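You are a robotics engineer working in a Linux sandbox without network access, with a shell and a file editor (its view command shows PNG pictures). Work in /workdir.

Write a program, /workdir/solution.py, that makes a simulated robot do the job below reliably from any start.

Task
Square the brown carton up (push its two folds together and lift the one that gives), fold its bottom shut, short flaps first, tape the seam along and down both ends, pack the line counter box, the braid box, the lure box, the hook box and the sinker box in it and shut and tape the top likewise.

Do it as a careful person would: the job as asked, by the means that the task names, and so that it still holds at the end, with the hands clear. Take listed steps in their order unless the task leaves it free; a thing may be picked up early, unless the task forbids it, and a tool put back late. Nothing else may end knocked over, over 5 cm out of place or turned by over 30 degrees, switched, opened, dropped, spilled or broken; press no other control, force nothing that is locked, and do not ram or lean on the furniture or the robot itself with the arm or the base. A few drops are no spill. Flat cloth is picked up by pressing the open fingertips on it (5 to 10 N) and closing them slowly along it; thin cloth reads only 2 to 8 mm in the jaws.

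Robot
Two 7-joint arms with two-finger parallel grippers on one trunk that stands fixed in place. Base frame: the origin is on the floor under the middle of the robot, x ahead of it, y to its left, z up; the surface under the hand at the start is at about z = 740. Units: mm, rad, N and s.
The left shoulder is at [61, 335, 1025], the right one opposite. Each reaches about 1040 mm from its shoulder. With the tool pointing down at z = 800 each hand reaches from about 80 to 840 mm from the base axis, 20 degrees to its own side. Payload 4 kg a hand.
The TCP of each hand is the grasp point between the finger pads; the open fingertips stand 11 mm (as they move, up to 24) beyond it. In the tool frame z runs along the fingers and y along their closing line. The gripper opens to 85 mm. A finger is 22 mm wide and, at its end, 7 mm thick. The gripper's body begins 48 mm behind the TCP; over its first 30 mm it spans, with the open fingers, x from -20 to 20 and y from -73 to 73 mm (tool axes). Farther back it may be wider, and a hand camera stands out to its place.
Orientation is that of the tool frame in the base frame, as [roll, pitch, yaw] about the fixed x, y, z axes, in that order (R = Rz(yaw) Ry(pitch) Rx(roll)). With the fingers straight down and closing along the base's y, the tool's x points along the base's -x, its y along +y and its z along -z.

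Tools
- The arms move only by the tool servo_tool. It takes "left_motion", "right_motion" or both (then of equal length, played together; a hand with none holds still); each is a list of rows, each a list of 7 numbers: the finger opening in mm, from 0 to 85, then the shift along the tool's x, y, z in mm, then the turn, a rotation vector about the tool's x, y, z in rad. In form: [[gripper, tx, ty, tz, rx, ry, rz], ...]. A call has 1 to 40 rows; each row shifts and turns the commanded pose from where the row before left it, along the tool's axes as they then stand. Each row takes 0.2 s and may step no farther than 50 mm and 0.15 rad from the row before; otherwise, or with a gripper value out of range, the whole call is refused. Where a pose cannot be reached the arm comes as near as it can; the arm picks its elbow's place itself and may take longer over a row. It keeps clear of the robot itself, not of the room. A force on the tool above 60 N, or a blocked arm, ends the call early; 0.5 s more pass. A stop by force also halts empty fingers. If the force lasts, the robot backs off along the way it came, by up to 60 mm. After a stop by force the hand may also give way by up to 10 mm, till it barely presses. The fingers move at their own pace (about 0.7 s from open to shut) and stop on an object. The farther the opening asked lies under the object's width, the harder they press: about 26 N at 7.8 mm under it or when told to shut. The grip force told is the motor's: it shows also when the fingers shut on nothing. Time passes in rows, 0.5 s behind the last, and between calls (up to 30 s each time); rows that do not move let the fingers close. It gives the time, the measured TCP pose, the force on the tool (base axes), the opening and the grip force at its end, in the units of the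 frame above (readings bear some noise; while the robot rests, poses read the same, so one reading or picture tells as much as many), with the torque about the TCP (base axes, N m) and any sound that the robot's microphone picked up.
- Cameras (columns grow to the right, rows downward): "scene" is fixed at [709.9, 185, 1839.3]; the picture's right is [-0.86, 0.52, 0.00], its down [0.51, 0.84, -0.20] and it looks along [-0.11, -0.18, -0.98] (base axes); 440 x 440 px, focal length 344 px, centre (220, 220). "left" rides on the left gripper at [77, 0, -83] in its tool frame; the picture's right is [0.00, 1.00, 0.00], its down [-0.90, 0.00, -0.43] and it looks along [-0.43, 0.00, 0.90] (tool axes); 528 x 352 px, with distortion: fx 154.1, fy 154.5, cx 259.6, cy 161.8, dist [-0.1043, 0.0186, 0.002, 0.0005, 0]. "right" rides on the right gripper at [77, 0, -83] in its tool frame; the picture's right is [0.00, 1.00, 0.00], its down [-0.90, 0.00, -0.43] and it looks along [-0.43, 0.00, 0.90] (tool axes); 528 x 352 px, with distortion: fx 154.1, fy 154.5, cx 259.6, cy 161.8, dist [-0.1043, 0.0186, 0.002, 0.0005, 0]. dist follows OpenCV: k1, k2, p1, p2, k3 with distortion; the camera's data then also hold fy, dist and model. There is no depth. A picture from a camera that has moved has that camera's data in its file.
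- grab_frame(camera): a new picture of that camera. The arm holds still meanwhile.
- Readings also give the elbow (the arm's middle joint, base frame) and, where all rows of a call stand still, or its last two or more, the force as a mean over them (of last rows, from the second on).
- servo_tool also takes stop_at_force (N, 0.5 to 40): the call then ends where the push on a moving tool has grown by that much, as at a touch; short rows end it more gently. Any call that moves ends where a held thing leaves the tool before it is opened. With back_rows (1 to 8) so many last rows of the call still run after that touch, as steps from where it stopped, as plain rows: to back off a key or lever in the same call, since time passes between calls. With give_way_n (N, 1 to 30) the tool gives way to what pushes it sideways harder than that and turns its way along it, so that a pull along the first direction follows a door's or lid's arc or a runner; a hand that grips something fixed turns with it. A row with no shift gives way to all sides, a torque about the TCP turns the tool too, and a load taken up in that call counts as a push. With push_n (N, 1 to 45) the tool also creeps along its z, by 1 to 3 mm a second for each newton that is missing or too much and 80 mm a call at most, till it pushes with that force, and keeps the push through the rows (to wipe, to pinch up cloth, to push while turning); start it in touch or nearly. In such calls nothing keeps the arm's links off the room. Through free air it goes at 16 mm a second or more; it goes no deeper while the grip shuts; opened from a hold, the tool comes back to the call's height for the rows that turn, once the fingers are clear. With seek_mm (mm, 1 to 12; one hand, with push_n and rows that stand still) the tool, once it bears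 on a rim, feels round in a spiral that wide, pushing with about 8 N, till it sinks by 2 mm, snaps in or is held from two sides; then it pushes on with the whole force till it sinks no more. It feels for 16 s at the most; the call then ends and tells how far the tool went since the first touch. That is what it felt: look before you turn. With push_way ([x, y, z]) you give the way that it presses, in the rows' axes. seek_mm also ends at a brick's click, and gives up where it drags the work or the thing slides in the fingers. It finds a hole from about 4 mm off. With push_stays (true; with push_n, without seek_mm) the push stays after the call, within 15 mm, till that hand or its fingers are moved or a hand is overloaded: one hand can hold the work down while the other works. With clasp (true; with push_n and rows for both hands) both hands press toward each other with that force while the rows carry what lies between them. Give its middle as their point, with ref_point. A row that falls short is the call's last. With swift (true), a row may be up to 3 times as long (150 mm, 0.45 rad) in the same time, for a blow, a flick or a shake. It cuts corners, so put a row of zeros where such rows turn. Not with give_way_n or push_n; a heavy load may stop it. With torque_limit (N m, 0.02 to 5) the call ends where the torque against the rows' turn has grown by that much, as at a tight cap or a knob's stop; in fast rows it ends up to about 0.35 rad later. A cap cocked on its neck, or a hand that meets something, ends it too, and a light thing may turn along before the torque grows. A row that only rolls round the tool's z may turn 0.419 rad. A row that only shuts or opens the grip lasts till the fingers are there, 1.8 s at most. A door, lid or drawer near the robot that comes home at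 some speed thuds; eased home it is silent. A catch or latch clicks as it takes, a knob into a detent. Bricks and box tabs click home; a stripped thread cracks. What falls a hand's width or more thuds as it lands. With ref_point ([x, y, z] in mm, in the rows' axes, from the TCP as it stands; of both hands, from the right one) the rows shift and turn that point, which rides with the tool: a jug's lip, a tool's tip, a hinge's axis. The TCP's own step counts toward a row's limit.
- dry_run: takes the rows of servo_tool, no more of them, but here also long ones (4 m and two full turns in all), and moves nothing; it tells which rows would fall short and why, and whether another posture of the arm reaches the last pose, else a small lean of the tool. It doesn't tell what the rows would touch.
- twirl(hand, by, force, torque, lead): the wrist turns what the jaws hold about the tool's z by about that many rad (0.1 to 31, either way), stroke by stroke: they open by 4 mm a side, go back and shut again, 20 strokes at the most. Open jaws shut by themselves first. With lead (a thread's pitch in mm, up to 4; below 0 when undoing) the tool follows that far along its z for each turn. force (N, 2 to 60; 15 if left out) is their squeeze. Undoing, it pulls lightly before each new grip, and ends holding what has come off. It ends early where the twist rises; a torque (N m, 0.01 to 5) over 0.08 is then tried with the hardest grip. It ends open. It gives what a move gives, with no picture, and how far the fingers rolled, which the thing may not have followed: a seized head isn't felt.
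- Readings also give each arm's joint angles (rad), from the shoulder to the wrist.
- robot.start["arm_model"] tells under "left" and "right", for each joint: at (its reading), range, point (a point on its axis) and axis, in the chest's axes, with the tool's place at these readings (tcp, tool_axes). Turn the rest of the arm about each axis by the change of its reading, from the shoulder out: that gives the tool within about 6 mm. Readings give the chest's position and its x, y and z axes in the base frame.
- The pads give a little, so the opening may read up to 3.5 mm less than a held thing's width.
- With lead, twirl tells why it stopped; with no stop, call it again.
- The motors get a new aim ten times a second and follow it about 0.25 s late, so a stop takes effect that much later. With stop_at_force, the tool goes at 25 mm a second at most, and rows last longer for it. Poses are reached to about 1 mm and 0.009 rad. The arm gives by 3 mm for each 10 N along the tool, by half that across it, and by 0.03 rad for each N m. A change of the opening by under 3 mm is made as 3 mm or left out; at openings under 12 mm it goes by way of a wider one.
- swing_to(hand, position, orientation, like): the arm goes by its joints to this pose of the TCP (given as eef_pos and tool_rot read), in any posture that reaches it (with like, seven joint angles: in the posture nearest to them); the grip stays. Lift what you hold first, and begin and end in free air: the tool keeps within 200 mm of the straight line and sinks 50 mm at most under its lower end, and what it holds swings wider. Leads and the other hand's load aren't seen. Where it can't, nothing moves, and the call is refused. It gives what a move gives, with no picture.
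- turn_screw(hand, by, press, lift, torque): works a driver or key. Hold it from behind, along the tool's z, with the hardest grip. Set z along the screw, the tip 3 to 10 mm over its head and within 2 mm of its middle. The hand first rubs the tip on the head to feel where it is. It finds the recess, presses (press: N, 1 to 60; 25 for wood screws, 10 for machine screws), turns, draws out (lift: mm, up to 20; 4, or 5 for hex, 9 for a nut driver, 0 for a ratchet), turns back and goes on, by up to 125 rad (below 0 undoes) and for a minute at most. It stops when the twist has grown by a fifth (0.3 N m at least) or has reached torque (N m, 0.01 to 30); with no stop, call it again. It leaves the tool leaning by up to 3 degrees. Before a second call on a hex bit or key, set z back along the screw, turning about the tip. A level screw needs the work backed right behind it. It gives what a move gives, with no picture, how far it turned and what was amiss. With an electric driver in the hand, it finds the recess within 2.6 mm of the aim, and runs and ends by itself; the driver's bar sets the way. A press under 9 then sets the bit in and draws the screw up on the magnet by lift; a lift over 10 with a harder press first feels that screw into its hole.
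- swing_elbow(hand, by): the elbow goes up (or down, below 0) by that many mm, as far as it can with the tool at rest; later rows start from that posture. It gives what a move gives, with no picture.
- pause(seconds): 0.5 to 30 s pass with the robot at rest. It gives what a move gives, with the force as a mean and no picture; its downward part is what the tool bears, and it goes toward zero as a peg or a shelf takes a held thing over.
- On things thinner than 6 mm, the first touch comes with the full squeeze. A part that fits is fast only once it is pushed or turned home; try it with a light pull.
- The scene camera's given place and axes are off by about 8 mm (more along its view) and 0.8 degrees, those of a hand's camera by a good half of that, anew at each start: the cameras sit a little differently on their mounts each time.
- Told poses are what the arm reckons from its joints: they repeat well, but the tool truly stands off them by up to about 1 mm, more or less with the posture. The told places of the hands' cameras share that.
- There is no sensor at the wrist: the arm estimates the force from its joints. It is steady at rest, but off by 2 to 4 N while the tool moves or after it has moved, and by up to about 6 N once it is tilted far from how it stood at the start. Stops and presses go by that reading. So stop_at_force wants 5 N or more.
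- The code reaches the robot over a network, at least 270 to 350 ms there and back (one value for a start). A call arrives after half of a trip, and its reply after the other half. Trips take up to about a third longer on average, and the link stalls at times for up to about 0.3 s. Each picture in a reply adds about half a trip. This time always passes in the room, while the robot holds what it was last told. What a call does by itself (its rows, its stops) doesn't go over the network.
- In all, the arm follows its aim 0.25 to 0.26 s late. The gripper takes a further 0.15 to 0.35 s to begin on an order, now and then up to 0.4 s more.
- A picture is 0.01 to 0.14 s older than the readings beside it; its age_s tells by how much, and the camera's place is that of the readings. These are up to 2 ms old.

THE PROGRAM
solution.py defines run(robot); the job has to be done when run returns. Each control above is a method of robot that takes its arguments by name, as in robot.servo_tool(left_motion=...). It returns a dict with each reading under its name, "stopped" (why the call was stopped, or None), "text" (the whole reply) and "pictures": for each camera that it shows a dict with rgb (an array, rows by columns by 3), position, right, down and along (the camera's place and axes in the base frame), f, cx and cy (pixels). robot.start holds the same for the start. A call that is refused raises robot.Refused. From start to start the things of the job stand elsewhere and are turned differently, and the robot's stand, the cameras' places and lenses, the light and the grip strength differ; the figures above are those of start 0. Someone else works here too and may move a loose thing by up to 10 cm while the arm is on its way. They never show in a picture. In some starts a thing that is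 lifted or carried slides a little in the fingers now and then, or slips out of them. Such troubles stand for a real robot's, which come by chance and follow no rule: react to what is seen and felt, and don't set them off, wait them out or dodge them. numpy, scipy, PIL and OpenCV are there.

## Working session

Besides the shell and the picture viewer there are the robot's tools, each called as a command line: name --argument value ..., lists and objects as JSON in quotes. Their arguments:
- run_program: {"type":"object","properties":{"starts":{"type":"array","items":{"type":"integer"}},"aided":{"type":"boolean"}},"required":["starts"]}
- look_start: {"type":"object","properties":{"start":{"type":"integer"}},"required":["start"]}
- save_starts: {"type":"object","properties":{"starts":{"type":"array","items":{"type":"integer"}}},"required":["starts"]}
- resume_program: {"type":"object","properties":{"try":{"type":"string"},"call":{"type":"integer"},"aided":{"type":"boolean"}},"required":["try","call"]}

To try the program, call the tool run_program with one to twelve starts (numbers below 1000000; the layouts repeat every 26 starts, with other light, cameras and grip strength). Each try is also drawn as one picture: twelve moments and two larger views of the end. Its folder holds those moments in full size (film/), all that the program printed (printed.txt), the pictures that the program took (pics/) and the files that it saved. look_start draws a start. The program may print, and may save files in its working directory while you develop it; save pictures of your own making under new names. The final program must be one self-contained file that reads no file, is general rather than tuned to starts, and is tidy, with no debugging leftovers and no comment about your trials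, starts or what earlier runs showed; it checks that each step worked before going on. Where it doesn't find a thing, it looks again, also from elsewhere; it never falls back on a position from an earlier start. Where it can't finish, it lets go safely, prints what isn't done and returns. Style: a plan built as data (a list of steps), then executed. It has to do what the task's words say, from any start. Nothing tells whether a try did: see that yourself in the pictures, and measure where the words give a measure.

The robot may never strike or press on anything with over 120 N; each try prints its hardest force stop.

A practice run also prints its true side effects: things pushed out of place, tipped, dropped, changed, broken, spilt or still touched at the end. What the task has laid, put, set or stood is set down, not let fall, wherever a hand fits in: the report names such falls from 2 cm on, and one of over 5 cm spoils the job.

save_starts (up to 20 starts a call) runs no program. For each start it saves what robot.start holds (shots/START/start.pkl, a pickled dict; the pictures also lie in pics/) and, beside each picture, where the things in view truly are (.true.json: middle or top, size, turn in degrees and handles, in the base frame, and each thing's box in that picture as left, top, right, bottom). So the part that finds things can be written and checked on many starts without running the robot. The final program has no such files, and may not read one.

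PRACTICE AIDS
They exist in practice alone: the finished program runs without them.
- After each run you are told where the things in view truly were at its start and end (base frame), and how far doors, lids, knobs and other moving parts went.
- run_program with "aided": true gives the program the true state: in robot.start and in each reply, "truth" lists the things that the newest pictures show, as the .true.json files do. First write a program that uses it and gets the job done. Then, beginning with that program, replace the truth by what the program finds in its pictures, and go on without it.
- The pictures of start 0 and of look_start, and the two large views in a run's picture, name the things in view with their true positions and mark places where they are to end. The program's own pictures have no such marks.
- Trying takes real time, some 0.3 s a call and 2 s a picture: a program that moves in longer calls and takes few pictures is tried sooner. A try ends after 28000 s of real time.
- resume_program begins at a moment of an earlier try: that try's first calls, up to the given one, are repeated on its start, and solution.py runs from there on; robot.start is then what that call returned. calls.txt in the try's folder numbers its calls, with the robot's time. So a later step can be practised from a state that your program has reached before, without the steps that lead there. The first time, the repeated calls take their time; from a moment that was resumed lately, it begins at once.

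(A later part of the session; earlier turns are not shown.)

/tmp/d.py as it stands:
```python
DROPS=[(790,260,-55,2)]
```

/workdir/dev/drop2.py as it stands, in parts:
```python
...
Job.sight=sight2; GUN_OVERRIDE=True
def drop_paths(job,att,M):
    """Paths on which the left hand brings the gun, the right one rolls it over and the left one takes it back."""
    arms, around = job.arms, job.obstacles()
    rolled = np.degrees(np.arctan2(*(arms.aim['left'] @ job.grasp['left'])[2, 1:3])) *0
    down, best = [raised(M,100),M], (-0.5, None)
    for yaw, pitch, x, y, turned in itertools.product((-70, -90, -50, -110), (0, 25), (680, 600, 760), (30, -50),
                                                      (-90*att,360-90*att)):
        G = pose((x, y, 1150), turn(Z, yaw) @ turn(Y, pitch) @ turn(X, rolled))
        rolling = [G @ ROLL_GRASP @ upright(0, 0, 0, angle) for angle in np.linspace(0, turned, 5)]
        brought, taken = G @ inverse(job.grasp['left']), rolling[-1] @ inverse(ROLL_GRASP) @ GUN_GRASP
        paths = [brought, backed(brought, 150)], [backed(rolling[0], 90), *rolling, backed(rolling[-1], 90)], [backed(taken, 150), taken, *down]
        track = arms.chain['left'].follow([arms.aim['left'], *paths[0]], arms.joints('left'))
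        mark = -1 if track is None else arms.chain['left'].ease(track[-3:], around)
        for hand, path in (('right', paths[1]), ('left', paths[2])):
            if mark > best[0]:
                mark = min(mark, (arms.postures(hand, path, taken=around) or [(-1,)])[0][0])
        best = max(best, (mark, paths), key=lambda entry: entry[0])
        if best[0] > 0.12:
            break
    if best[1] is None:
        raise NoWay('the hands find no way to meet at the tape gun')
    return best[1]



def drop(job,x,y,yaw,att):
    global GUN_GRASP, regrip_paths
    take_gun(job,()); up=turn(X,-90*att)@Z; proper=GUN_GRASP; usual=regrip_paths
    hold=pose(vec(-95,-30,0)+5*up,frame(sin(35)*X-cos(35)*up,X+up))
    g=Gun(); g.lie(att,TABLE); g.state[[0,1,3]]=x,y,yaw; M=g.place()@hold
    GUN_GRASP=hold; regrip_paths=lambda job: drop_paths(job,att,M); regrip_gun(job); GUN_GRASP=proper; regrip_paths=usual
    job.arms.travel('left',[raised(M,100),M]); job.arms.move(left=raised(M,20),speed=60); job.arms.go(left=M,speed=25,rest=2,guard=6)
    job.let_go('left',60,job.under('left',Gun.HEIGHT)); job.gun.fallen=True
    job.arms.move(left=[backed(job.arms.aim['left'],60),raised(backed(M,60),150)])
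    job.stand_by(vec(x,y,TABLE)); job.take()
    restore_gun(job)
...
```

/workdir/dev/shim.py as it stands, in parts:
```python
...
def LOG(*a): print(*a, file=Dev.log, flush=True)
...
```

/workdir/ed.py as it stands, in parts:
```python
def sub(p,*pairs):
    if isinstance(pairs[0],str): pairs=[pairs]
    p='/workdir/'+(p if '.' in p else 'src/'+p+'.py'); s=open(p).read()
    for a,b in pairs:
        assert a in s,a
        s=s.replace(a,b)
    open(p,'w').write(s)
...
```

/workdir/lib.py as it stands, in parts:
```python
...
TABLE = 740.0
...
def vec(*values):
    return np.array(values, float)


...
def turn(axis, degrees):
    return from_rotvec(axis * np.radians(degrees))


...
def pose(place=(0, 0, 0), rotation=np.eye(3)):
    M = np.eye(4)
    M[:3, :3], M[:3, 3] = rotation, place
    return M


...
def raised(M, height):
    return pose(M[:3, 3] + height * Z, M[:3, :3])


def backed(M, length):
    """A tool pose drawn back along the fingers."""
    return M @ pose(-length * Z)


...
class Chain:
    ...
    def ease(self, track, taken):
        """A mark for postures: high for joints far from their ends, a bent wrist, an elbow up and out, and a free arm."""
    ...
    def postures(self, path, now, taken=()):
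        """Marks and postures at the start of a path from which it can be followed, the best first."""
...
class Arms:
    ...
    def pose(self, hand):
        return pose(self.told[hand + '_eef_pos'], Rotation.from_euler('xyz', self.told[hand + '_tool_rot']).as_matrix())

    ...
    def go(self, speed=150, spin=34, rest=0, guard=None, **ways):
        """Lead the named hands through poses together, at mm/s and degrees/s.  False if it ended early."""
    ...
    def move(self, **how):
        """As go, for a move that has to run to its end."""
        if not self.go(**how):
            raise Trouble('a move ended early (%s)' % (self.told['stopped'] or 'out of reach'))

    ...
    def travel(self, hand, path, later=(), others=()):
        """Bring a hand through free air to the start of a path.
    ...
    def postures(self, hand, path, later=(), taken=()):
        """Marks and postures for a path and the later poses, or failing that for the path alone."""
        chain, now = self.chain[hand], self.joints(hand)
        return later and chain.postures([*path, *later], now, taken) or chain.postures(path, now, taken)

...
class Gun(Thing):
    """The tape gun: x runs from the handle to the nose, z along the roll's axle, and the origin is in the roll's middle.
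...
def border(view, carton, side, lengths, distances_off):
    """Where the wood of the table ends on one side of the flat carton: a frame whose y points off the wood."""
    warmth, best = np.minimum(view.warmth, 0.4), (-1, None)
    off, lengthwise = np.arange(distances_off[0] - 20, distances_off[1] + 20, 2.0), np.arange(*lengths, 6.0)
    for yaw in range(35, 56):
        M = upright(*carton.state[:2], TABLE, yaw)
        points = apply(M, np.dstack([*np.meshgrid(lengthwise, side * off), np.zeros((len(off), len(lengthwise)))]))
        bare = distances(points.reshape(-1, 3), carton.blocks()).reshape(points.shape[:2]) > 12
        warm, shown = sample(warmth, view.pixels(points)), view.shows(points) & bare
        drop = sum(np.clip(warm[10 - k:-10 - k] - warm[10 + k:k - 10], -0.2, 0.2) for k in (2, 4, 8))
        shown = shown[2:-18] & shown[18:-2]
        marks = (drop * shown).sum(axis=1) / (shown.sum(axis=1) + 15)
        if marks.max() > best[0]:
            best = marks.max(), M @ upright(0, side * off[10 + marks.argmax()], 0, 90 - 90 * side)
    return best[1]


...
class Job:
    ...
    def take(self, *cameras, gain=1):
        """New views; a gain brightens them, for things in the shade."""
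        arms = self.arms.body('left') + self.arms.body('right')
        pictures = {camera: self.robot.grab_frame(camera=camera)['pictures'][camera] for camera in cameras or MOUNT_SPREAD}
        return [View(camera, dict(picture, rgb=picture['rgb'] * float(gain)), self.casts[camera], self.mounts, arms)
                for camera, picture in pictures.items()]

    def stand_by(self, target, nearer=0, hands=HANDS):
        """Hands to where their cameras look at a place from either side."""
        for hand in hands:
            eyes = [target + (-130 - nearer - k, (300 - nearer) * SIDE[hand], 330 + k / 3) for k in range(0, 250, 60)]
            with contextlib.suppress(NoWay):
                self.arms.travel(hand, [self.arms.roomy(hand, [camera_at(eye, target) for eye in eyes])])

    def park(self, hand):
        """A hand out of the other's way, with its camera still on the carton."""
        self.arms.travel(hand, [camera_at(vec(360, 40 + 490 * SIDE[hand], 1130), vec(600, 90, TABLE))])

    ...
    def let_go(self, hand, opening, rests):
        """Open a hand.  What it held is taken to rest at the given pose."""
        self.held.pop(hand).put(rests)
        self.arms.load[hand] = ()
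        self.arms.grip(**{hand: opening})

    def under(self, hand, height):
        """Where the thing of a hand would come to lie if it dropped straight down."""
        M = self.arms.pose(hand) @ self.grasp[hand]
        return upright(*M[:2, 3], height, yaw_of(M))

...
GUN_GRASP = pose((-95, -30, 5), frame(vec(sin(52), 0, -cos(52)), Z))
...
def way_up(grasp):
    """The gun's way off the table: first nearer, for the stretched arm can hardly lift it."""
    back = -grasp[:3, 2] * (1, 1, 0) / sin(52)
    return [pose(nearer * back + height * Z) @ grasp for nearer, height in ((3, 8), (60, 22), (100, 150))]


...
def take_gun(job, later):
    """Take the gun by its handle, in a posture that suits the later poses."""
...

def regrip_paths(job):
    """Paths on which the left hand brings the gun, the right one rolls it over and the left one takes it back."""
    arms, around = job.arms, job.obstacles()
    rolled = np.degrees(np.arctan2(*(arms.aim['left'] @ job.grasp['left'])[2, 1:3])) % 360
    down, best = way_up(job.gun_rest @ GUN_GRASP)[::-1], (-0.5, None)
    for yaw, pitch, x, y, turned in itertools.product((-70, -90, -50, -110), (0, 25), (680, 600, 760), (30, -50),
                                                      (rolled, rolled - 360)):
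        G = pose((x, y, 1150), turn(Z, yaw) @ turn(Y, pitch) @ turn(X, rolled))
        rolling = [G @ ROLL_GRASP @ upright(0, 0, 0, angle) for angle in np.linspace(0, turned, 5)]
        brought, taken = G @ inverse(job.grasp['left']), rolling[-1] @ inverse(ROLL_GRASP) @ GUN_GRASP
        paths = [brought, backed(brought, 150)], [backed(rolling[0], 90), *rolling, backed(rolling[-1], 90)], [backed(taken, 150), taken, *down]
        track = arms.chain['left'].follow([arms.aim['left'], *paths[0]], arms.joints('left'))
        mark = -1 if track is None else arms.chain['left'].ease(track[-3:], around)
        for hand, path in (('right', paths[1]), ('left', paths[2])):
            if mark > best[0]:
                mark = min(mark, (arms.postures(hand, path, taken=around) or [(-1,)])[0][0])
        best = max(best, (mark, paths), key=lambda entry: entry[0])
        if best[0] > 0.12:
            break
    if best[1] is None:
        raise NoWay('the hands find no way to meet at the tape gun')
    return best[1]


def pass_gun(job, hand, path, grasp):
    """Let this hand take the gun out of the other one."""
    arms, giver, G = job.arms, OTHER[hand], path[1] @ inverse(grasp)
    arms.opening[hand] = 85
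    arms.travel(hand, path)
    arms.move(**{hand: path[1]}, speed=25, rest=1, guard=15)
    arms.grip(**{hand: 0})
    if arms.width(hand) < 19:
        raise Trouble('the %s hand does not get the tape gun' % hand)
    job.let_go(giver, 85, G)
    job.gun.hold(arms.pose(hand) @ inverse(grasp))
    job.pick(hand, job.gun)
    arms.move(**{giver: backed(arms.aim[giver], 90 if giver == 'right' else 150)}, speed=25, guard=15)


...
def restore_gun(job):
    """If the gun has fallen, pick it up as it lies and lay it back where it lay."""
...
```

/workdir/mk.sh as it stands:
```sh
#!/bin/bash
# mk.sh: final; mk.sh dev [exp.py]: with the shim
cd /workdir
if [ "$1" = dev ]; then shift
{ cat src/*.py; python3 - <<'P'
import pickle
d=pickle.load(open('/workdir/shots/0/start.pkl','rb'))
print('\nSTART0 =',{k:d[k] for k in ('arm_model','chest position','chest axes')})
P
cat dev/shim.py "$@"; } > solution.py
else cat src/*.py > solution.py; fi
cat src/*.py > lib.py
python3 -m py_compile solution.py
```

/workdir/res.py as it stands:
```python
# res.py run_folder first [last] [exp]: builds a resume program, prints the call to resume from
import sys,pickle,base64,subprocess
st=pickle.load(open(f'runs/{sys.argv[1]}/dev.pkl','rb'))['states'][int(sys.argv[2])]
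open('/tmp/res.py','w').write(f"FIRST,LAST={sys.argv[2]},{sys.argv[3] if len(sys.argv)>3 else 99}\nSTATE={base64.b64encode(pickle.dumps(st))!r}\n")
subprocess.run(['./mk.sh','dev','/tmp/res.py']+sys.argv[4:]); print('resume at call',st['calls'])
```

resume_program --try "053_start124" --call 92 --aided true

```text
start 124: the program ran to its end; ended at 265 s after 17 calls; force stops 0; side effects: pc gun is still touched; picture: runs/062_start124/film.png
truly, at the start (base frame, mm): line counter box middle [509.0, -200.0, 760.0], turned -169.0 degrees; brown carton inside top [631.0, 177.0, 818.0], turned -128.0 degrees; braid box middle [463.0, -115.0, 758.0], turned -142.0 degrees; lure box middle [400.0, -64.0, 754.0], turned -141.0 degrees; hook box middle [308.0, -52.0, 752.0], turned -41.0 degrees; sinker box middle [326.0, 43.0, 754.0], turned -110.0 degrees; brown carton left bottom flap middle [621.0, 229.0, 748.0], turned to 0.0 degrees (shut 90.0, open 0.0); brown carton front bottom flap middle [596.0, 204.0, 742.0], turned to 0.0 degrees (shut 90.0, open 0.0); brown carton back top flap middle [646.0, -23.0, 751.0], turned to 0.0 degrees (shut 90.0, open 0.0); brown carton back wall middle [575.0, 31.0, 751.0], turned to 178.0 degrees (shut 90.0, open 0.0); brown carton back bottom flap middle [505.0, 85.0, 751.0], turned to 0.0 degrees (shut 90.0, open 0.0); brown carton left wall middle [688.0, 178.0, 748.0], turned to 2.0 degrees (shut 90.0, open 0.0); carton leaflet middle [787.0, -250.0, 825.0], turned -142.0 degrees; brown carton front top flap middle [737.0, 96.0, 742.0], turned to 0.0 degrees (shut 90.0, open 0.0); brown carton left top flap middle [755.0, 126.0, 748.0], turned to 0.0 degrees (shut 90.0, open 0.0)
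truly, at the end (base frame, mm): brown carton middle [502.0, 97.0, 866.0], turned -85.0 degrees; line counter box middle [509.0, -200.0, 760.0], turned -169.0 degrees; brown carton inside top [579.0, 104.0, 911.0], turned -85.0 degrees; braid box middle [463.0, -115.0, 758.0], turned -142.0 degrees; lure box middle [400.0, -64.0, 754.0], turned -141.0 degrees; hook box middle [308.0, -52.0, 752.0], turned -41.0 degrees; sinker box middle [326.0, 43.0, 754.0], turned -110.0 degrees; red tape gun middle [588.0, 65.0, 1151.0], turned -90.0 degrees; brown carton front bottom flap middle [503.0, 97.0, 955.0], turned to 0.1 degrees (shut 90.0, open 0.0); brown carton back bottom flap middle [656.0, 100.0, 955.0], turned to -0.2 degrees (shut 90.0, open 0.0); brown carton left bottom flap middle [570.0, 210.0, 951.0], turned to -0.0 degrees (shut 90.0, open 0.0); brown carton right bottom flap middle [589.0, -13.0, 951.0], turned to -0.0 degrees (shut 90.0, open 0.0); brown carton left wall middle [570.0, 210.0, 866.0], turned to 86.0 degrees (shut 90.0, open 0.0); brown carton back wall middle [656.0, 100.0, 866.0], turned to 94.0 degrees (shut 90.0, open 0.0); brown carton right wall middle [589.0, -13.0, 866.0], turned to 86.0 degrees (shut 90.0, open 0.0); brown carton left top flap middle [570.0, 210.0, 782.0], turned to -0.0 degrees (shut 90.0, open 0.0)
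truly, parts that move: brown carton left bottom flap turns from 90 (shut) to 0 (open) degrees: 0 at the start, 0 to 0 on the way, -0 at the end; brown carton front bottom flap turns from 90 (shut) to 0 (open) degrees: 0 at the start, 0 to 0.1 on the way, 0.1 at the end; brown carton back top flap turns from 90 (shut) to 0 (open) degrees: 0 at the start, 0 to 0 on the way, 0 at the end; brown carton back wall turns from 90 (shut) to 0 (open) degrees: 178 at the start, 94 to 178 on the way, 94 at the end; brown carton back bottom flap turns from 90 (shut) to 0 (open) degrees: 0 at the start, -0.2 to 0 on the way, -0.2 at the end; brown carton left wall turns from 90 (shut) to 0 (open) degrees: 2 at the start, 2 to 86 on the way, 86 at the end; brown carton front top flap turns from 90 (shut) to 0 (open) degrees: 0 at the start, 0 to 0.1 on the way, 0.1 at the end; brown carton left top flap turns from 90 (shut) to 0 (open) degrees: 0 at the start, 0 to 0 on the way, -0 at the end
FAILED step -1 NoWay('the right arm finds no way to [ 645.  -94. 1150.]')
```

```bash
cd /workdir && python - <<'E'
from ed import sub
sub('src/70_shut.py',"""        mark = -1 if track is None else arms.chain['left'].ease(track[-3:], around)
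        for hand, path in (('right', paths[1]), ('left', paths[2])):
            if mark > best[0]:
                mark = min(mark, (arms.postures(hand, path, taken=around) or [(-1,)])[0][0])
        best = max(best, (mark, paths), key=lambda entry: entry[0])
        if best[0] > 0.12:
            break
""","""        mark = -1 if track is None else min(0, arms.chain['left'].ease(track[-3:], around) - 0.12)
        for hand, path in (('right', paths[1]), ('left', paths[2])):
            if mark > best[0]:
                mark += min(0, (arms.postures(hand, path, taken=around) or [(-1,)])[0][0] - 0.12)
        best = max(best, (mark, paths), key=lambda entry: entry[0])
""")
sub('src/70_shut.py',"(-0.5, None)","(-0.8, None)")
sub('src/70_shut.py',"(-70, -90, -50, -110), (0, 25), (680, 600, 760), (30, -50),\n                                                      (rolled, rolled - 360)):","(-70, -90, -110, -50, -130), (0, 25), (680, 600, 760), (30, -50),\n                                                      (rolled, rolled - 360)):")
s=open('src/70_shut.py').read()
f=s[s.index('def regrip_paths'):s.index('def pass_gun')]
f=f.replace('def regrip_paths(job)','def drop_paths(job,att,M)').replace('(rolled, rolled - 360)','(-90*att,360-90*att)').replace('way_up(job.gun_rest @ GUN_GRASP)[::-1]','[raised(M,100),M]').replace("% 360","*0").replace("    return best[1]","    LOG('meet',best[0]); return best[1]")
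d=open('dev/drop2.py').read()
d=d[:d.index('def drop_paths')]+f+d[d.index('def drop('):]
open('dev/drop2.py','w').write(d)
E
cat src/*.py > lib.py; (timeout 550 python t_drop.py 1 8 7 "[2]" > /tmp/a.txt 2>&1 &  timeout 550 python t_drop.py 2 8 7 "[1,3]" > /tmp/b.txt 2>&1; wait); cat /tmp/a.txt /tmp/b.txt | cut -c1-260; python res.py 053_start124 5 4 dev/drop2.py /tmp/d.py
```

```text
12 att 2 [922. 145. -25.] car [650.  90.  95.] sw 0 13s pass_gun limit q7 3;
13 att 2 [748. 231. -56.] car [610.  20.  80.] sw 0 13s pass_gun limit q7 3;
2 att 2 [882. 137. -58.] car [640.  70.  90.] sw 0 12s pass_gun limit q7 3;
0 att 2 [789. 239. -57.] car [600. 140. 110.] sw 5 14s
7 att 2 [807. 305. -45.] car [630.  90.  95.] sw 1 12s pass_gun limit q7 3;
3 att 2 [713. 350. -76.] car [520.  90.  95.] [obst 47 other 196 load 53 marks [(np.float64(-0.08), array([ -11.,  115.,  -11.,   59., -141.,  196.,   17.])), (np.float64(-0.1), array([ -29.,  130., -112.,   56.,  -53.,  171.,   -0.]))]] TROUBLE the right arm 
22 att 2 [781. 383. -86.] car [620.  90.  95.] [obst 78 other 795 load 99 marks []] TROUBLE the left arm finds no way to [781. 373. 880.] in ['restore_gun:1774', 'lift_gun:1644', 'travel:80'] sw 1 6s
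4 att 2 [868. 286. -57.] car [620.  90.  95.] sw 1 13s
21 att 1 [851. 219. -42.] car [660.  70.  90.] sw 2 12s pass_gun limit q6 3;
5 att 3 [786. 242. -89.] car [620. 110. 100.] [obst 50 other 742 load 99 marks []] TROUBLE the left arm finds no way to [786. 267. 889.] in ['restore_gun:1774', 'lift_gun:1644', 'travel:80'] sw 1 6s
24 att 1 [850. 114. -48.] car [600.   0.  75.] sw 1 11s
1 att 1 [754. 270. -62.] car [620.  70.  90.] sw 1 11s
25 att 1 [715. 321. -57.] car [660. 100. 100.] sw 4 11s pass_gun limit q6 3;
12 att 3 [837. 233. -40.] car [650.  90.  95.] TROUBLE the hands find no way to meet at the tape gun in ['restore_gun:1777', 'regrip_gun:1742'] sw 1 10s
12 att 3 [779. 341. -90.] car [650.  90.  95.] [obst 46 other 782 load 99 marks []] TROUBLE the left arm finds no way to [779. 337. 893.] in ['restore_gun:1774', 'lift_gun:1644', 'travel:80'] sw 0 6s
11 att 1 [896. 152. -13.] car [640.  40.  85.] [obst 140 other 484 load 99 marks [(np.float64(0.23), array([ -44.,   89., -128.,  115.,    5.,  113.,  111.])), (np.float64(0.23), array([-23.,  66., -60., 116., -56., 123., 149.]))]] TROUBLE the left arm finds n
resume at call 92
```

resume_program --try "053_start124" --call 92 --aided true

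```text
start 124: the program ran to its end; ended at 247 s after 11 calls; force stops 0; side effects: pc gun is still touched; picture: runs/063_start124/film.png
truly, at the start (base frame, mm): line counter box middle [509.0, -200.0, 760.0], turned -169.0 degrees; brown carton inside top [631.0, 177.0, 818.0], turned -128.0 degrees; braid box middle [463.0, -115.0, 758.0], turned -142.0 degrees; lure box middle [400.0, -64.0, 754.0], turned -141.0 degrees; hook box middle [308.0, -52.0, 752.0], turned -41.0 degrees; sinker box middle [326.0, 43.0, 754.0], turned -110.0 degrees; brown carton left bottom flap middle [621.0, 229.0, 748.0], turned to 0.0 degrees (shut 90.0, open 0.0); brown carton front bottom flap middle [596.0, 204.0, 742.0], turned to 0.0 degrees (shut 90.0, open 0.0); brown carton back top flap middle [646.0, -23.0, 751.0], turned to 0.0 degrees (shut 90.0, open 0.0); brown carton back wall middle [575.0, 31.0, 751.0], turned to 178.0 degrees (shut 90.0, open 0.0); brown carton back bottom flap middle [505.0, 85.0, 751.0], turned to 0.0 degrees (shut 90.0, open 0.0); brown carton left wall middle [688.0, 178.0, 748.0], turned to 2.0 degrees (shut 90.0, open 0.0); carton leaflet middle [787.0, -250.0, 825.0], turned -142.0 degrees; brown carton front top flap middle [737.0, 96.0, 742.0], turned to 0.0 degrees (shut 90.0, open 0.0); brown carton left top flap middle [755.0, 126.0, 748.0], turned to 0.0 degrees (shut 90.0, open 0.0)
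truly, at the end (base frame, mm): brown carton middle [502.0, 97.0, 866.0], turned -85.0 degrees; line counter box middle [509.0, -200.0, 760.0], turned -169.0 degrees; brown carton inside top [579.0, 104.0, 911.0], turned -85.0 degrees; braid box middle [463.0, -115.0, 758.0], turned -142.0 degrees; lure box middle [400.0, -64.0, 754.0], turned -141.0 degrees; hook box middle [308.0, -52.0, 752.0], turned -41.0 degrees; sinker box middle [326.0, 43.0, 754.0], turned -110.0 degrees; red tape gun middle [887.0, 156.0, 920.0], turned -42.0 degrees; brown carton back bottom flap middle [656.0, 100.0, 955.0], turned to -0.2 degrees (shut 90.0, open 0.0); brown carton back wall middle [656.0, 100.0, 866.0], turned to 94.0 degrees (shut 90.0, open 0.0); brown carton back top flap middle [656.0, 100.0, 778.0], turned to 0.0 degrees (shut 90.0, open 0.0); axle collar middle [1020.0, 262.0, 759.0], turned -45.0 degrees; brown carton left bottom flap middle [570.0, 210.0, 951.0], turned to -0.0 degrees (shut 90.0, open 0.0); brown carton left wall middle [570.0, 210.0, 866.0], turned to 86.0 degrees (shut 90.0, open 0.0); clip-on line counter middle [1002.0, 353.0, 768.0], turned -135.0 degrees; felt washer middle [1068.0, 214.0, 764.0], turned -45.0 degrees
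truly, parts that move: brown carton left bottom flap turns from 90 (shut) to 0 (open) degrees: 0 at the start, 0 to 0 on the way, -0 at the end; brown carton front bottom flap turns from 90 (shut) to 0 (open) degrees: 0 at the start, 0 to 0.1 on the way, 0.1 at the end; brown carton back top flap turns from 90 (shut) to 0 (open) degrees: 0 at the start, 0 to 0 on the way, 0 at the end; brown carton back wall turns from 90 (shut) to 0 (open) degrees: 178 at the start, 94 to 178 on the way, 94 at the end; brown carton back bottom flap turns from 90 (shut) to 0 (open) degrees: 0 at the start, -0.2 to 0 on the way, -0.2 at the end; brown carton left wall turns from 90 (shut) to 0 (open) degrees: 2 at the start, 2 to 86 on the way, 86 at the end; brown carton front top flap turns from 90 (shut) to 0 (open) degrees: 0 at the start, 0 to 0.1 on the way, 0.1 at the end; brown carton left top flap turns from 90 (shut) to 0 (open) degrees: 0 at the start, 0 to 0 on the way, -0 at the end
FAILED step -1 NoWay('the hands find no way to meet at the tape gun')
```

```bash
cd /workdir && python - <<'E'
d=open('dev/drop2.py').read()
d=d[:d.index('def drop_paths')]+'''
def drop(job,x,y,z,yaw,pitch,roll):
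    M=pose((x,y,z),turn(Z,yaw)@turn(Y,pitch)@turn(X,roll))@GUN_GRASP
    take_gun(job,[raised(M,120),M])
    job.arms.travel('left',[raised(M,120),M]); job.arms.go(left=M,speed=40,rest=2,guard=10)
    job.let_go('left',85,job.under('left',Gun.HEIGHT)); job.gun.fallen=True
    job.arms.move(left=[backed(job.arms.aim['left'],60),raised(backed(M,60),150)])
    job.stand_by(vec(x,y,TABLE)); job.take()
    restore_gun(job)
def extra(job):
    job.park('right')
    for d in DROPS:
        LOG('==== 50 drop',d); drop(job,*d)
'''
open('dev/drop3.py','w').write(d)
E
echo "DROPS=[(840,220,850,-50,20,140)]" > /tmp/d.py && python res.py 053_start124 5 4 dev/drop3.py /tmp/d.py
```

```text
resume at call 92
```

resume_program --try "053_start124" --call 92 --aided true

```text
start 124: the program ran to its end; ended at 492 s after 77 calls; force stops 0; side effects: none; picture: runs/064_start124/film.png
truly, at the start (base frame, mm): line counter box middle [509.0, -200.0, 760.0], turned -169.0 degrees; brown carton inside top [631.0, 177.0, 818.0], turned -128.0 degrees; braid box middle [463.0, -115.0, 758.0], turned -142.0 degrees; lure box middle [400.0, -64.0, 754.0], turned -141.0 degrees; hook box middle [308.0, -52.0, 752.0], turned -41.0 degrees; sinker box middle [326.0, 43.0, 754.0], turned -110.0 degrees; brown carton left bottom flap middle [621.0, 229.0, 748.0], turned to 0.0 degrees (shut 90.0, open 0.0); brown carton front bottom flap middle [596.0, 204.0, 742.0], turned to 0.0 degrees (shut 90.0, open 0.0); brown carton back top flap middle [646.0, -23.0, 751.0], turned to 0.0 degrees (shut 90.0, open 0.0); brown carton back wall middle [575.0, 31.0, 751.0], turned to 178.0 degrees (shut 90.0, open 0.0); brown carton back bottom flap middle [505.0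, 85.0, 751.0], turned to 0.0 degrees (shut 90.0, open 0.0); brown carton left wall middle [688.0, 178.0, 748.0], turned to 2.0 degrees (shut 90.0, open 0.0); carton leaflet middle [787.0, -250.0, 825.0], turned -142.0 degrees; brown carton front top flap middle [737.0, 96.0, 742.0], turned to 0.0 degrees (shut 90.0, open 0.0); brown carton left top flap middle [755.0, 126.0, 748.0], turned to 0.0 degrees (shut 90.0, open 0.0)
truly, at the end (base frame, mm): brown carton middle [502.0, 97.0, 866.0], turned -85.0 degrees; line counter box middle [509.0, -200.0, 760.0], turned -169.0 degrees; brown carton inside top [579.0, 104.0, 911.0], turned -85.0 degrees; braid box middle [463.0, -115.0, 758.0], turned -142.0 degrees; lure box middle [400.0, -64.0, 754.0], turned -141.0 degrees; hook box middle [308.0, -52.0, 752.0], turned -41.0 degrees; sinker box middle [326.0, 43.0, 754.0], turned -110.0 degrees; red tape gun middle [805.0, 265.0, 767.0], turned -44.0 degrees; brown carton left wall middle [570.0, 210.0, 866.0], turned to 86.0 degrees (shut 90.0, open 0.0); brown carton left bottom flap middle [570.0, 210.0, 951.0], turned to -0.0 degrees (shut 90.0, open 0.0); brown carton left top flap middle [570.0, 210.0, 782.0], turned to -0.0 degrees (shut 90.0, open 0.0); brown carton back wall middle [656.0, 100.0, 866.0], turned to 94.0 degrees (shut 90.0, open 0.0); brown carton back bottom flap middle [656.0, 100.0, 955.0], turned to -0.2 degrees (shut 90.0, open 0.0); brown carton back top flap middle [656.0, 100.0, 778.0], turned to 0.0 degrees (shut 90.0, open 0.0); counter rail middle [986.0, 426.0, 752.0], turned -135.0 degrees; clip-on line counter middle [1002.0, 353.0, 768.0], turned -135.0 degrees
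truly, parts that move: brown carton left bottom flap turns from 90 (shut) to 0 (open) degrees: 0 at the start, 0 to 0 on the way, -0 at the end; brown carton front bottom flap turns from 90 (shut) to 0 (open) degrees: 0 at the start, 0 to 0.1 on the way, 0.1 at the end; brown carton back top flap turns from 90 (shut) to 0 (open) degrees: 0 at the start, 0 to 0 on the way, 0 at the end; brown carton back wall turns from 90 (shut) to 0 (open) degrees: 178 at the start, 94 to 178 on the way, 94 at the end; brown carton back bottom flap turns from 90 (shut) to 0 (open) degrees: 0 at the start, -0.2 to 0 on the way, -0.2 at the end; brown carton left wall turns from 90 (shut) to 0 (open) degrees: 2 at the start, 2 to 86 on the way, 86 at the end; brown carton front top flap turns from 90 (shut) to 0 (open) degrees: 0 at the start, 0 to 0.1 on the way, 0.1 at the end; brown carton left top flap turns from 90 (shut) to 0 (open) degrees: 0 at the start, 0 to 0 on the way, -0 at the end
FAILED step -1 Trouble('the tape gun cannot be put back')
```

```bash
cd /workdir && cat lg.sh; ls runs/064_start124 runs/064_start124/pics | head -60; grep -v "^ *servo\|^ *dry" runs/064_start124/log.txt | cut -c1-260 | grep -i "gun\|====\|OVERR" | head -60
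```

```text
# lg.sh run from_step [to_step]: the log without the noise
awk -v a=$2 -v b=${3:-99} '/^====/{s=$2} s>=a&&s<=b' runs/$1/log.txt | grep -v ' swing \| servo see_carton\| servo park\| servo look_round\|^  File\|^    ' | sed 's/ servo / /; s/ g0.0 / /g; s/; the commanded.*//; s/fold_short_flaps\|fold_long_flaps/fold/' | ( [ -n "$Q" ] && cat || sed 's/ q\[[^]]*\]//g' ) | cut -c1-${W:-170}
runs/064_start124:
calls.txt
dev.pkl
film
film.png
log.txt
pics
printed.txt
solution.py

runs/064_start124/pics:
115_right.json
115_right.png
120_scene.json
120_scene.png
121_left.json
121_left.png
125_left.json
125_left.png
139_scene.json
139_scene.png
140_left.json
140_left.png
141_right.json
141_right.png
144_scene.json
144_scene.png
145_left.json
145_left.png
146_right.json
146_right.png
150_scene.json
150_scene.png
151_left.json
151_left.png
154_scene.json
154_scene.png
155_left.json
155_left.png
156_right.json
156_right.png
160_scene.json
160_scene.png
161_left.json
161_left.png
164_scene.json
164_scene.png
165_left.json
165_left.png
166_right.json
166_right.png
170_scene.json
170_scene.png
171_left.json
171_left.png
174_scene.json
174_scene.png
175_left.json
175_left.png
176_right.json
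==== 50 drop (840, 220, 850, -50, 20, 140)
96 234s servo lift_gun L 840 173 842 F -2 -1 3 g59.9 q[2 103 6 125 169 -60 -124]  
  SEE tape gun #0  0s a67 34 [882.2 135.2 -42.1] err [ 4.8 -2.1  0.  -1.1  0. ]
99 237s servo lift_gun L 872 144 806 F -2 0 2 g59.9 q[8 116 9 108 172 -59 -134]  
100 239s servo lift_gun L 904 115 773 F -2 -1 1 g59.9 q[13 129 14 87 176 -60 -148]  
101 241s servo lift_gun L 904 115 773 F -2 -3 3 g22.7 q[13 129 14 87 176 -60 -148]  
  SEE held #1 tape gun [-1.2  0.2  1.6 -2.1 -0.2 -1. ] 73 4 None
103 248s servo lift_gun L 831 182 924 F -1 -1 -2 g22.7 q[5 89 15 126 181 -70 -144]  
  SEE tape gun att0 #3 FAIL 26s a15 -1 [737.5 297.8 -50. ] err [ 25.8 -38.    8.   -6.  176. ]
  gun truth att 2 fit 6 [750. 342. 767. -44.] {'name': 'red tape gun', 'centre': [805.0, 265.0, 767.0], 'size': [307.0, 125.0, 58.0], 'yaw': -44.0, 'tilt': 176, 'foot_top_z': [727.0, 808.0], 'handles': [[750.0, 342.0, 761.0]]}
  OVERRIDE
122 313s servo lift_gun L 709 382 840 F -4 -0 2 g60.5 q[-13 96 51 159 152 -118 -84]  
  SEE tape gun att2 #4  1s a59 46 [ 741.2  348.6  136.3] err [  10.9   -1.3   -6.  -179.7  176. ]
  gun truth att 2 fit 6 [750. 342. 767. -44.] {'name': 'red tape gun', 'centre': [805.0, 265.0, 767.0], 'size': [307.0, 125.0, 58.0], 'yaw': -44.0, 'tilt': 176, 'foot_top_z': [727.0, 808.0], 'handles': [[750.0, 342.0, 761.0]]}
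  SEE tape gun att2 #5  21s a61 47 [ 741.3  348.6  136.4] err [  10.8   -1.2   -6.  -179.6  176. ]
  gun truth att 2 fit 6 [750. 342. 767. -44.] {'name': 'red tape gun', 'centre': [805.0, 265.0, 767.0], 'size': [307.0, 125.0, 58.0], 'yaw': -44.0, 'tilt': 176, 'foot_top_z': [727.0, 808.0], 'handles': [[750.0, 342.0, 761.0]]}
131 345s servo lift_gun L 712 378 882 F -2 -0 1 g60.5 q[24 104 96 96 227 -142 -188]  
  SEE tape gun att2 #6 FAIL 5s a38 41 [ 741.3  348.6  136.4] err [  10.8   -1.2   -6.  -179.6  176. ]
  gun truth att 2 fit 6 [750. 342. 767. -44.] {'name': 'red tape gun', 'centre': [805.0, 265.0, 767.0], 'size': [307.0, 125.0, 58.0], 'yaw': -44.0, 'tilt': 176, 'foot_top_z': [727.0, 808.0], 'handles': [[750.0, 342.0, 761.0]]}
  OVERRIDE
  SEE tape gun att2 #7  27s a45 55 [ 743.5  346.9  135.8] err [  8.1  -1.   -6.  179.8 176. ]
  gun truth att 2 fit 6 [750. 342. 767. -44.] {'name': 'red tape gun', 'centre': [805.0, 265.0, 767.0], 'size': [307.0, 125.0, 58.0], 'yaw': -44.0, 'tilt': 176, 'foot_top_z': [727.0, 808.0], 'handles': [[750.0, 342.0, 761.0]]}
140 384s servo lift_gun L 715 375 882 F 0 0 1 g60.5 q[24 104 95 95 227 -143 -187]  
  SEE tape gun att2 #8 FAIL 5s a43 55 [ 743.5  346.9  135.8] err [  8.1  -1.   -6.  179.8 176. ]
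  gun truth att 2 fit 6 [750. 342. 767. -44.] {'name': 'red tape gun', 'centre': [805.0, 265.0, 767.0], 'size': [307.0, 125.0, 58.0], 'yaw': -44.0, 'tilt': 176, 'foot_top_z': [727.0, 808.0], 'handles': [[750.0, 342.0, 761.0]]}
  OVERRIDE
  SEE tape gun att2 #9 FAIL 26s a23 59 [750. 342. -44.] err [  0.   0.  -6.   0. 176.]
  gun truth att 2 fit 6 [750. 342. 767. -44.] {'name': 'red tape gun', 'centre': [805.0, 265.0, 767.0], 'size': [307.0, 125.0, 58.0], 'yaw': -44.0, 'tilt': 176, 'foot_top_z': [727.0, 808.0], 'handles': [[750.0, 342.0, 761.0]]}
  OVERRIDE
149 423s servo lift_gun L 709 382 840 F -2 0 1 g60.5 q[-14 96 50 160 151 -117 -82]  
  SEE tape gun att2 #10  1s a58 47 [ 741.1  348.8  136.5] err [  11.1   -1.2   -6.  -179.5  176. ]
  gun truth att 2 fit 6 [750. 342. 767. -44.] {'name': 'red tape gun', 'centre': [805.0, 265.0, 767.0], 'size': [307.0, 125.0, 58.0], 'yaw': -44.0, 'tilt': 176, 'foot_top_z': [727.0, 808.0], 'handles': [[750.0, 342.0, 761.0]]}
  SEE tape gun att2 #11  22s a59 46 [ 740.7  349.2  136.5] err [  11.7   -1.2   -6.  -179.5  176. ]
  gun truth att 2 fit 6 [750. 342. 767. -44.] {'name': 'red tape gun', 'centre': [805.0, 265.0, 767.0], 'size': [307.0, 125.0, 58.0], 'yaw': -44.0, 'tilt': 176, 'foot_top_z': [727.0, 808.0], 'handles': [[750.0, 342.0, 761.0]]}
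  OVERRIDE
158 454s servo lift_gun L 709 382 841 F -2 0 1 g60.5 q[-14 96 50 160 152 -118 -83]  
  SEE tape gun att2 #12  1s a59 46 [ 741.4  348.5  136.5] err [  10.7   -1.2   -6.  -179.5  176. ]
  gun truth att 2 fit 6 [750. 342. 767. -44.] {'name': 'red tape gun', 'centre': [805.0, 265.0, 767.0], 'size': [307.0, 125.0, 58.0], 'yaw': -44.0, 'tilt': 176, 'foot_top_z': [727.0, 808.0], 'handles': [[750.0, 342.0, 761.0]]}
  SEE tape gun att2 #13  27s a57 45 [ 741.6  348.4  136. ] err [ 10.5  -1.2  -6.  180.  176. ]
  gun truth att 2 fit 6 [750. 342. 767. -44.] {'name': 'red tape gun', 'centre': [805.0, 265.0, 767.0], 'size': [307.0, 125.0, 58.0], 'yaw': -44.0, 'tilt': 176, 'foot_top_z': [727.0, 808.0], 'handles': [[750.0, 342.0, 761.0]]}
167 491s servo lift_gun L 713 377 882 F -2 -0 -1 g60.5 q[23 103 91 95 231 -142 -189]  
  SEE tape gun att2 #14 FAIL 5s a38 47 [ 741.6  348.4  136. ] err [ 10.5  -1.2  -6.  180.  176. ]
  gun truth att 2 fit 6 [750. 342. 767. -44.] {'name': 'red tape gun', 'centre': [805.0, 265.0, 767.0], 'size': [307.0, 125.0, 58.0], 'yaw': -44.0, 'tilt': 176, 'foot_top_z': [727.0, 808.0], 'handles': [[750.0, 342.0, 761.0]]}
  OVERRIDE
    LOG('==== 50 drop',d); drop(job,*d)
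    restore_gun(job)
  File "solution.py", line 1779, in restore_gun
    raise Trouble('the tape gun cannot be put back')
<run_path>.Trouble: the tape gun cannot be put back
```

View /workdir/runs/064_start124/film.png

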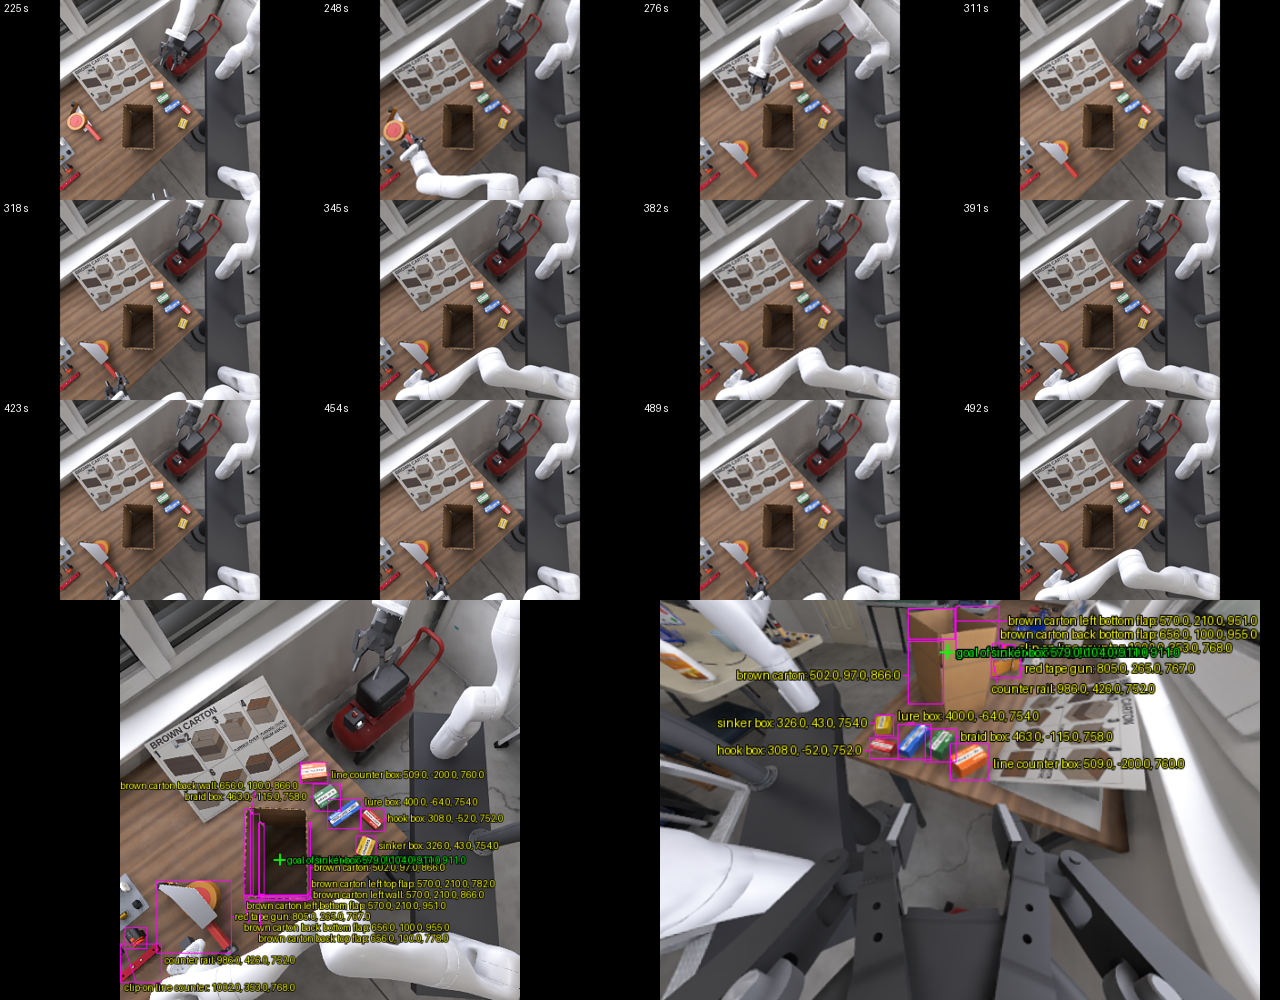

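```bash
cd /workdir && cat tools.py | head -50; cat t_g.py | head -30; sed -n 1,62p src/30_things.py
```

```text
import pickle,json,numpy as np,cv2
from PIL import Image
def start(s): return pickle.load(open(f'shots/{s}/start.pkl','rb'))
def truth(s):
    T={}
    for c in ('scene','left','right'):
        for t in json.load(open(f'shots/{s}/pics/000_{c}.true.json'))['things']: T[t['name']]=t
    return T
def loadpic(path):
    p=json.load(open(path[:-4]+'.json')); p['rgb']=np.array(Image.open(path).convert('RGB')); return p
def proj(p,X):
    X=np.asarray(X,float)-np.asarray(p['position'])
    z=X@np.asarray(p['along']); x=X@np.asarray(p['right'])/z; y=X@np.asarray(p['down'])/z
    if 'dist' in p:
        k1,k2,p1,p2,k3=p['dist']; r2=x*x+y*y; g=1+k1*r2+k2*r2*r2+k3*r2**3
        x,y=x*g+2*p1*x*y+p2*(r2+2*x*x), y*g+p1*(r2+2*y*y)+2*p2*x*y
    return np.stack([p['cx']+p['f']*x,p['cy']+p.get('fy',p['f'])*y],-1)
def ray(p,uv):
    uv=np.asarray(uv,float)
    xd=(uv[...,0]-p['cx'])/p['f']; yd=(uv[...,1]-p['cy'])/p.get('fy',p['f']); x,y=xd,yd
    if 'dist' in p:
        k1,k2,p1,p2,k3=p['dist']
        for _ in range(30):
            r2=x*x+y*y; g=1+k1*r2+k2*r2*r2+k3*r2**3
            x,y=(xd-2*p1*x*y-p2*(r2+2*x*x))/g,(yd-p1*(r2+2*y*y)-2*p2*x*y)/g
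    return np.asarray(p['along'])+x[...,None]*np.asarray(p['right'])+y[...,None]*np.asarray(p['down'])
def hit(p,uv,z):
    d=ray(p,uv); o=np.asarray(p['position']); return o+d*((z-o[2])/d[...,2])[...,None]
def rect(p,o,ex,ey,w,h,res):
    u,v=np.meshgrid((np.arange(int(w/res))+.5)*res-w/2,(np.arange(int(h/res))+.5)*res-h/2)
    X=np.asarray(o)+u[...,None]*np.asarray(ex)+v[...,None]*np.asarray(ey)
    m=(proj(p,X)-0.5).astype(np.float32)
    return cv2.remap(p['rgb'],m[...,0],m[...,1],cv2.INTER_CUBIC)
def top(p,c,z,w,h,res):
    # x up, y left
    return rect(p,[c[0],c[1],z],[0,-1,0],[-1,0,0],w,h,res)
def save(im,n): Image.fromarray(im).save(n)
from rv import *
for k in (6,9):
    job,V,l=load('059_start259',k); g=job.gun; g.lie(0,TABLE); others=job.things(g); first=g.state.copy(); print(first)
    for p in patches(g,V,others):
        g.state=np.r_[p,first[2],0,first[4:]]; search(g,V,56,8,g.turns,others); a=g.state.copy(); search(g,V,9,3,range(-6,7,2),others); refine([g],V,others); print(p,a[[0,1,3]],g.state[[0,1,3]],100*np.array(agreement(g,V,others)))
    g.state[[0,1,3]]=1112,113,304; refine([g],V,others); print('true',g.state,100*np.array(agreement(g,V,others)))
job,V,l=load('059_start259',6); g=job.gun; g.state[[0,1,3]]=1112,113,304
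sheet([draw(v,[g],k=1) for v in V]+[cv2.cvtColor((v.painted(g.paint)*255).astype(np.uint8),cv2.COLOR_GRAY2BGR) for v in V],3)


# ---------------------------------------------------------------- the things of the job

class Thing:
    """A shape whose state begins with x, y, z, yaw and two tilts, all taken from its anchor."""
    paint = None              # hue, how far it may differ, and the least vividness and brightness
    label = 0.0               # how far white speaks for it
    colour_weights = (0.4, -0.25)   # of its colour on it and beside it, against its edges
    breadth = 16              # of a patch of its colour
    farthest = 1300           # from the robot's axis
    turns = range(0, 180, 12)  # yaws worth trying
    attitudes = 1             # in how many ways it can come to lie after a fall

    def __init__(self, name, state, spread):
        self.name, self.state, self.spread = name, vec(*state), vec(*spread)
        self.anchor, self.attitude, self.fallen = np.eye(4), 0, False

    def place(self):
        x, y, z, yaw, *tilt = self.state[:6]
        return self.anchor @ upright(x, y, z, yaw) @ pose(rotation=from_rotvec(np.radians([*tilt, 0])))

    def put(self, M):
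        """Take it to stand level at this pose."""
        self.anchor, self.state[:6] = np.eye(4), (*M[:3, 3], yaw_of(M), 0, 0)

    def hold(self, M):
        """Take it to be held at this pose."""
        self.anchor, self.state[:6] = M, 0

    def bulk(self):
        return self.blocks()

    def coloured(self):
        return self.blocks()

    def lines(self):
        """Segments that show on it, besides the edges of its blocks."""
        return np.empty((0, 2, 3))


class Box(Thing):
    label, farthest, attitudes = 0.7, 830, 3

    def __init__(self, name, measures, paint):
        super().__init__(name, (0,) * 6, (20, 20, 0, 20, 0, 0))
        self.measures, self.paint = vec(*measures), paint
        self.lie(0, TABLE)

    def lie(self, attitude, base):
        """Take it to lie flat, on its side or on its end."""
        self.attitude, self.size = attitude, self.measures[[[0, 1, 2], [0, 2, 1], [1, 2, 0]][attitude]]
        self.state[2] = base + self.size[2] / 2

    def blocks(self):
        return [(self.place(), self.size / 2)]

    def lines(self):
        band = np.array([[(end, side, 1) for end in (-1, 1)] for side in (-0.36, 0.36)]) * self.size / 2
        return apply(self.place(), band) if self.attitude == 0 else super().lines()
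```

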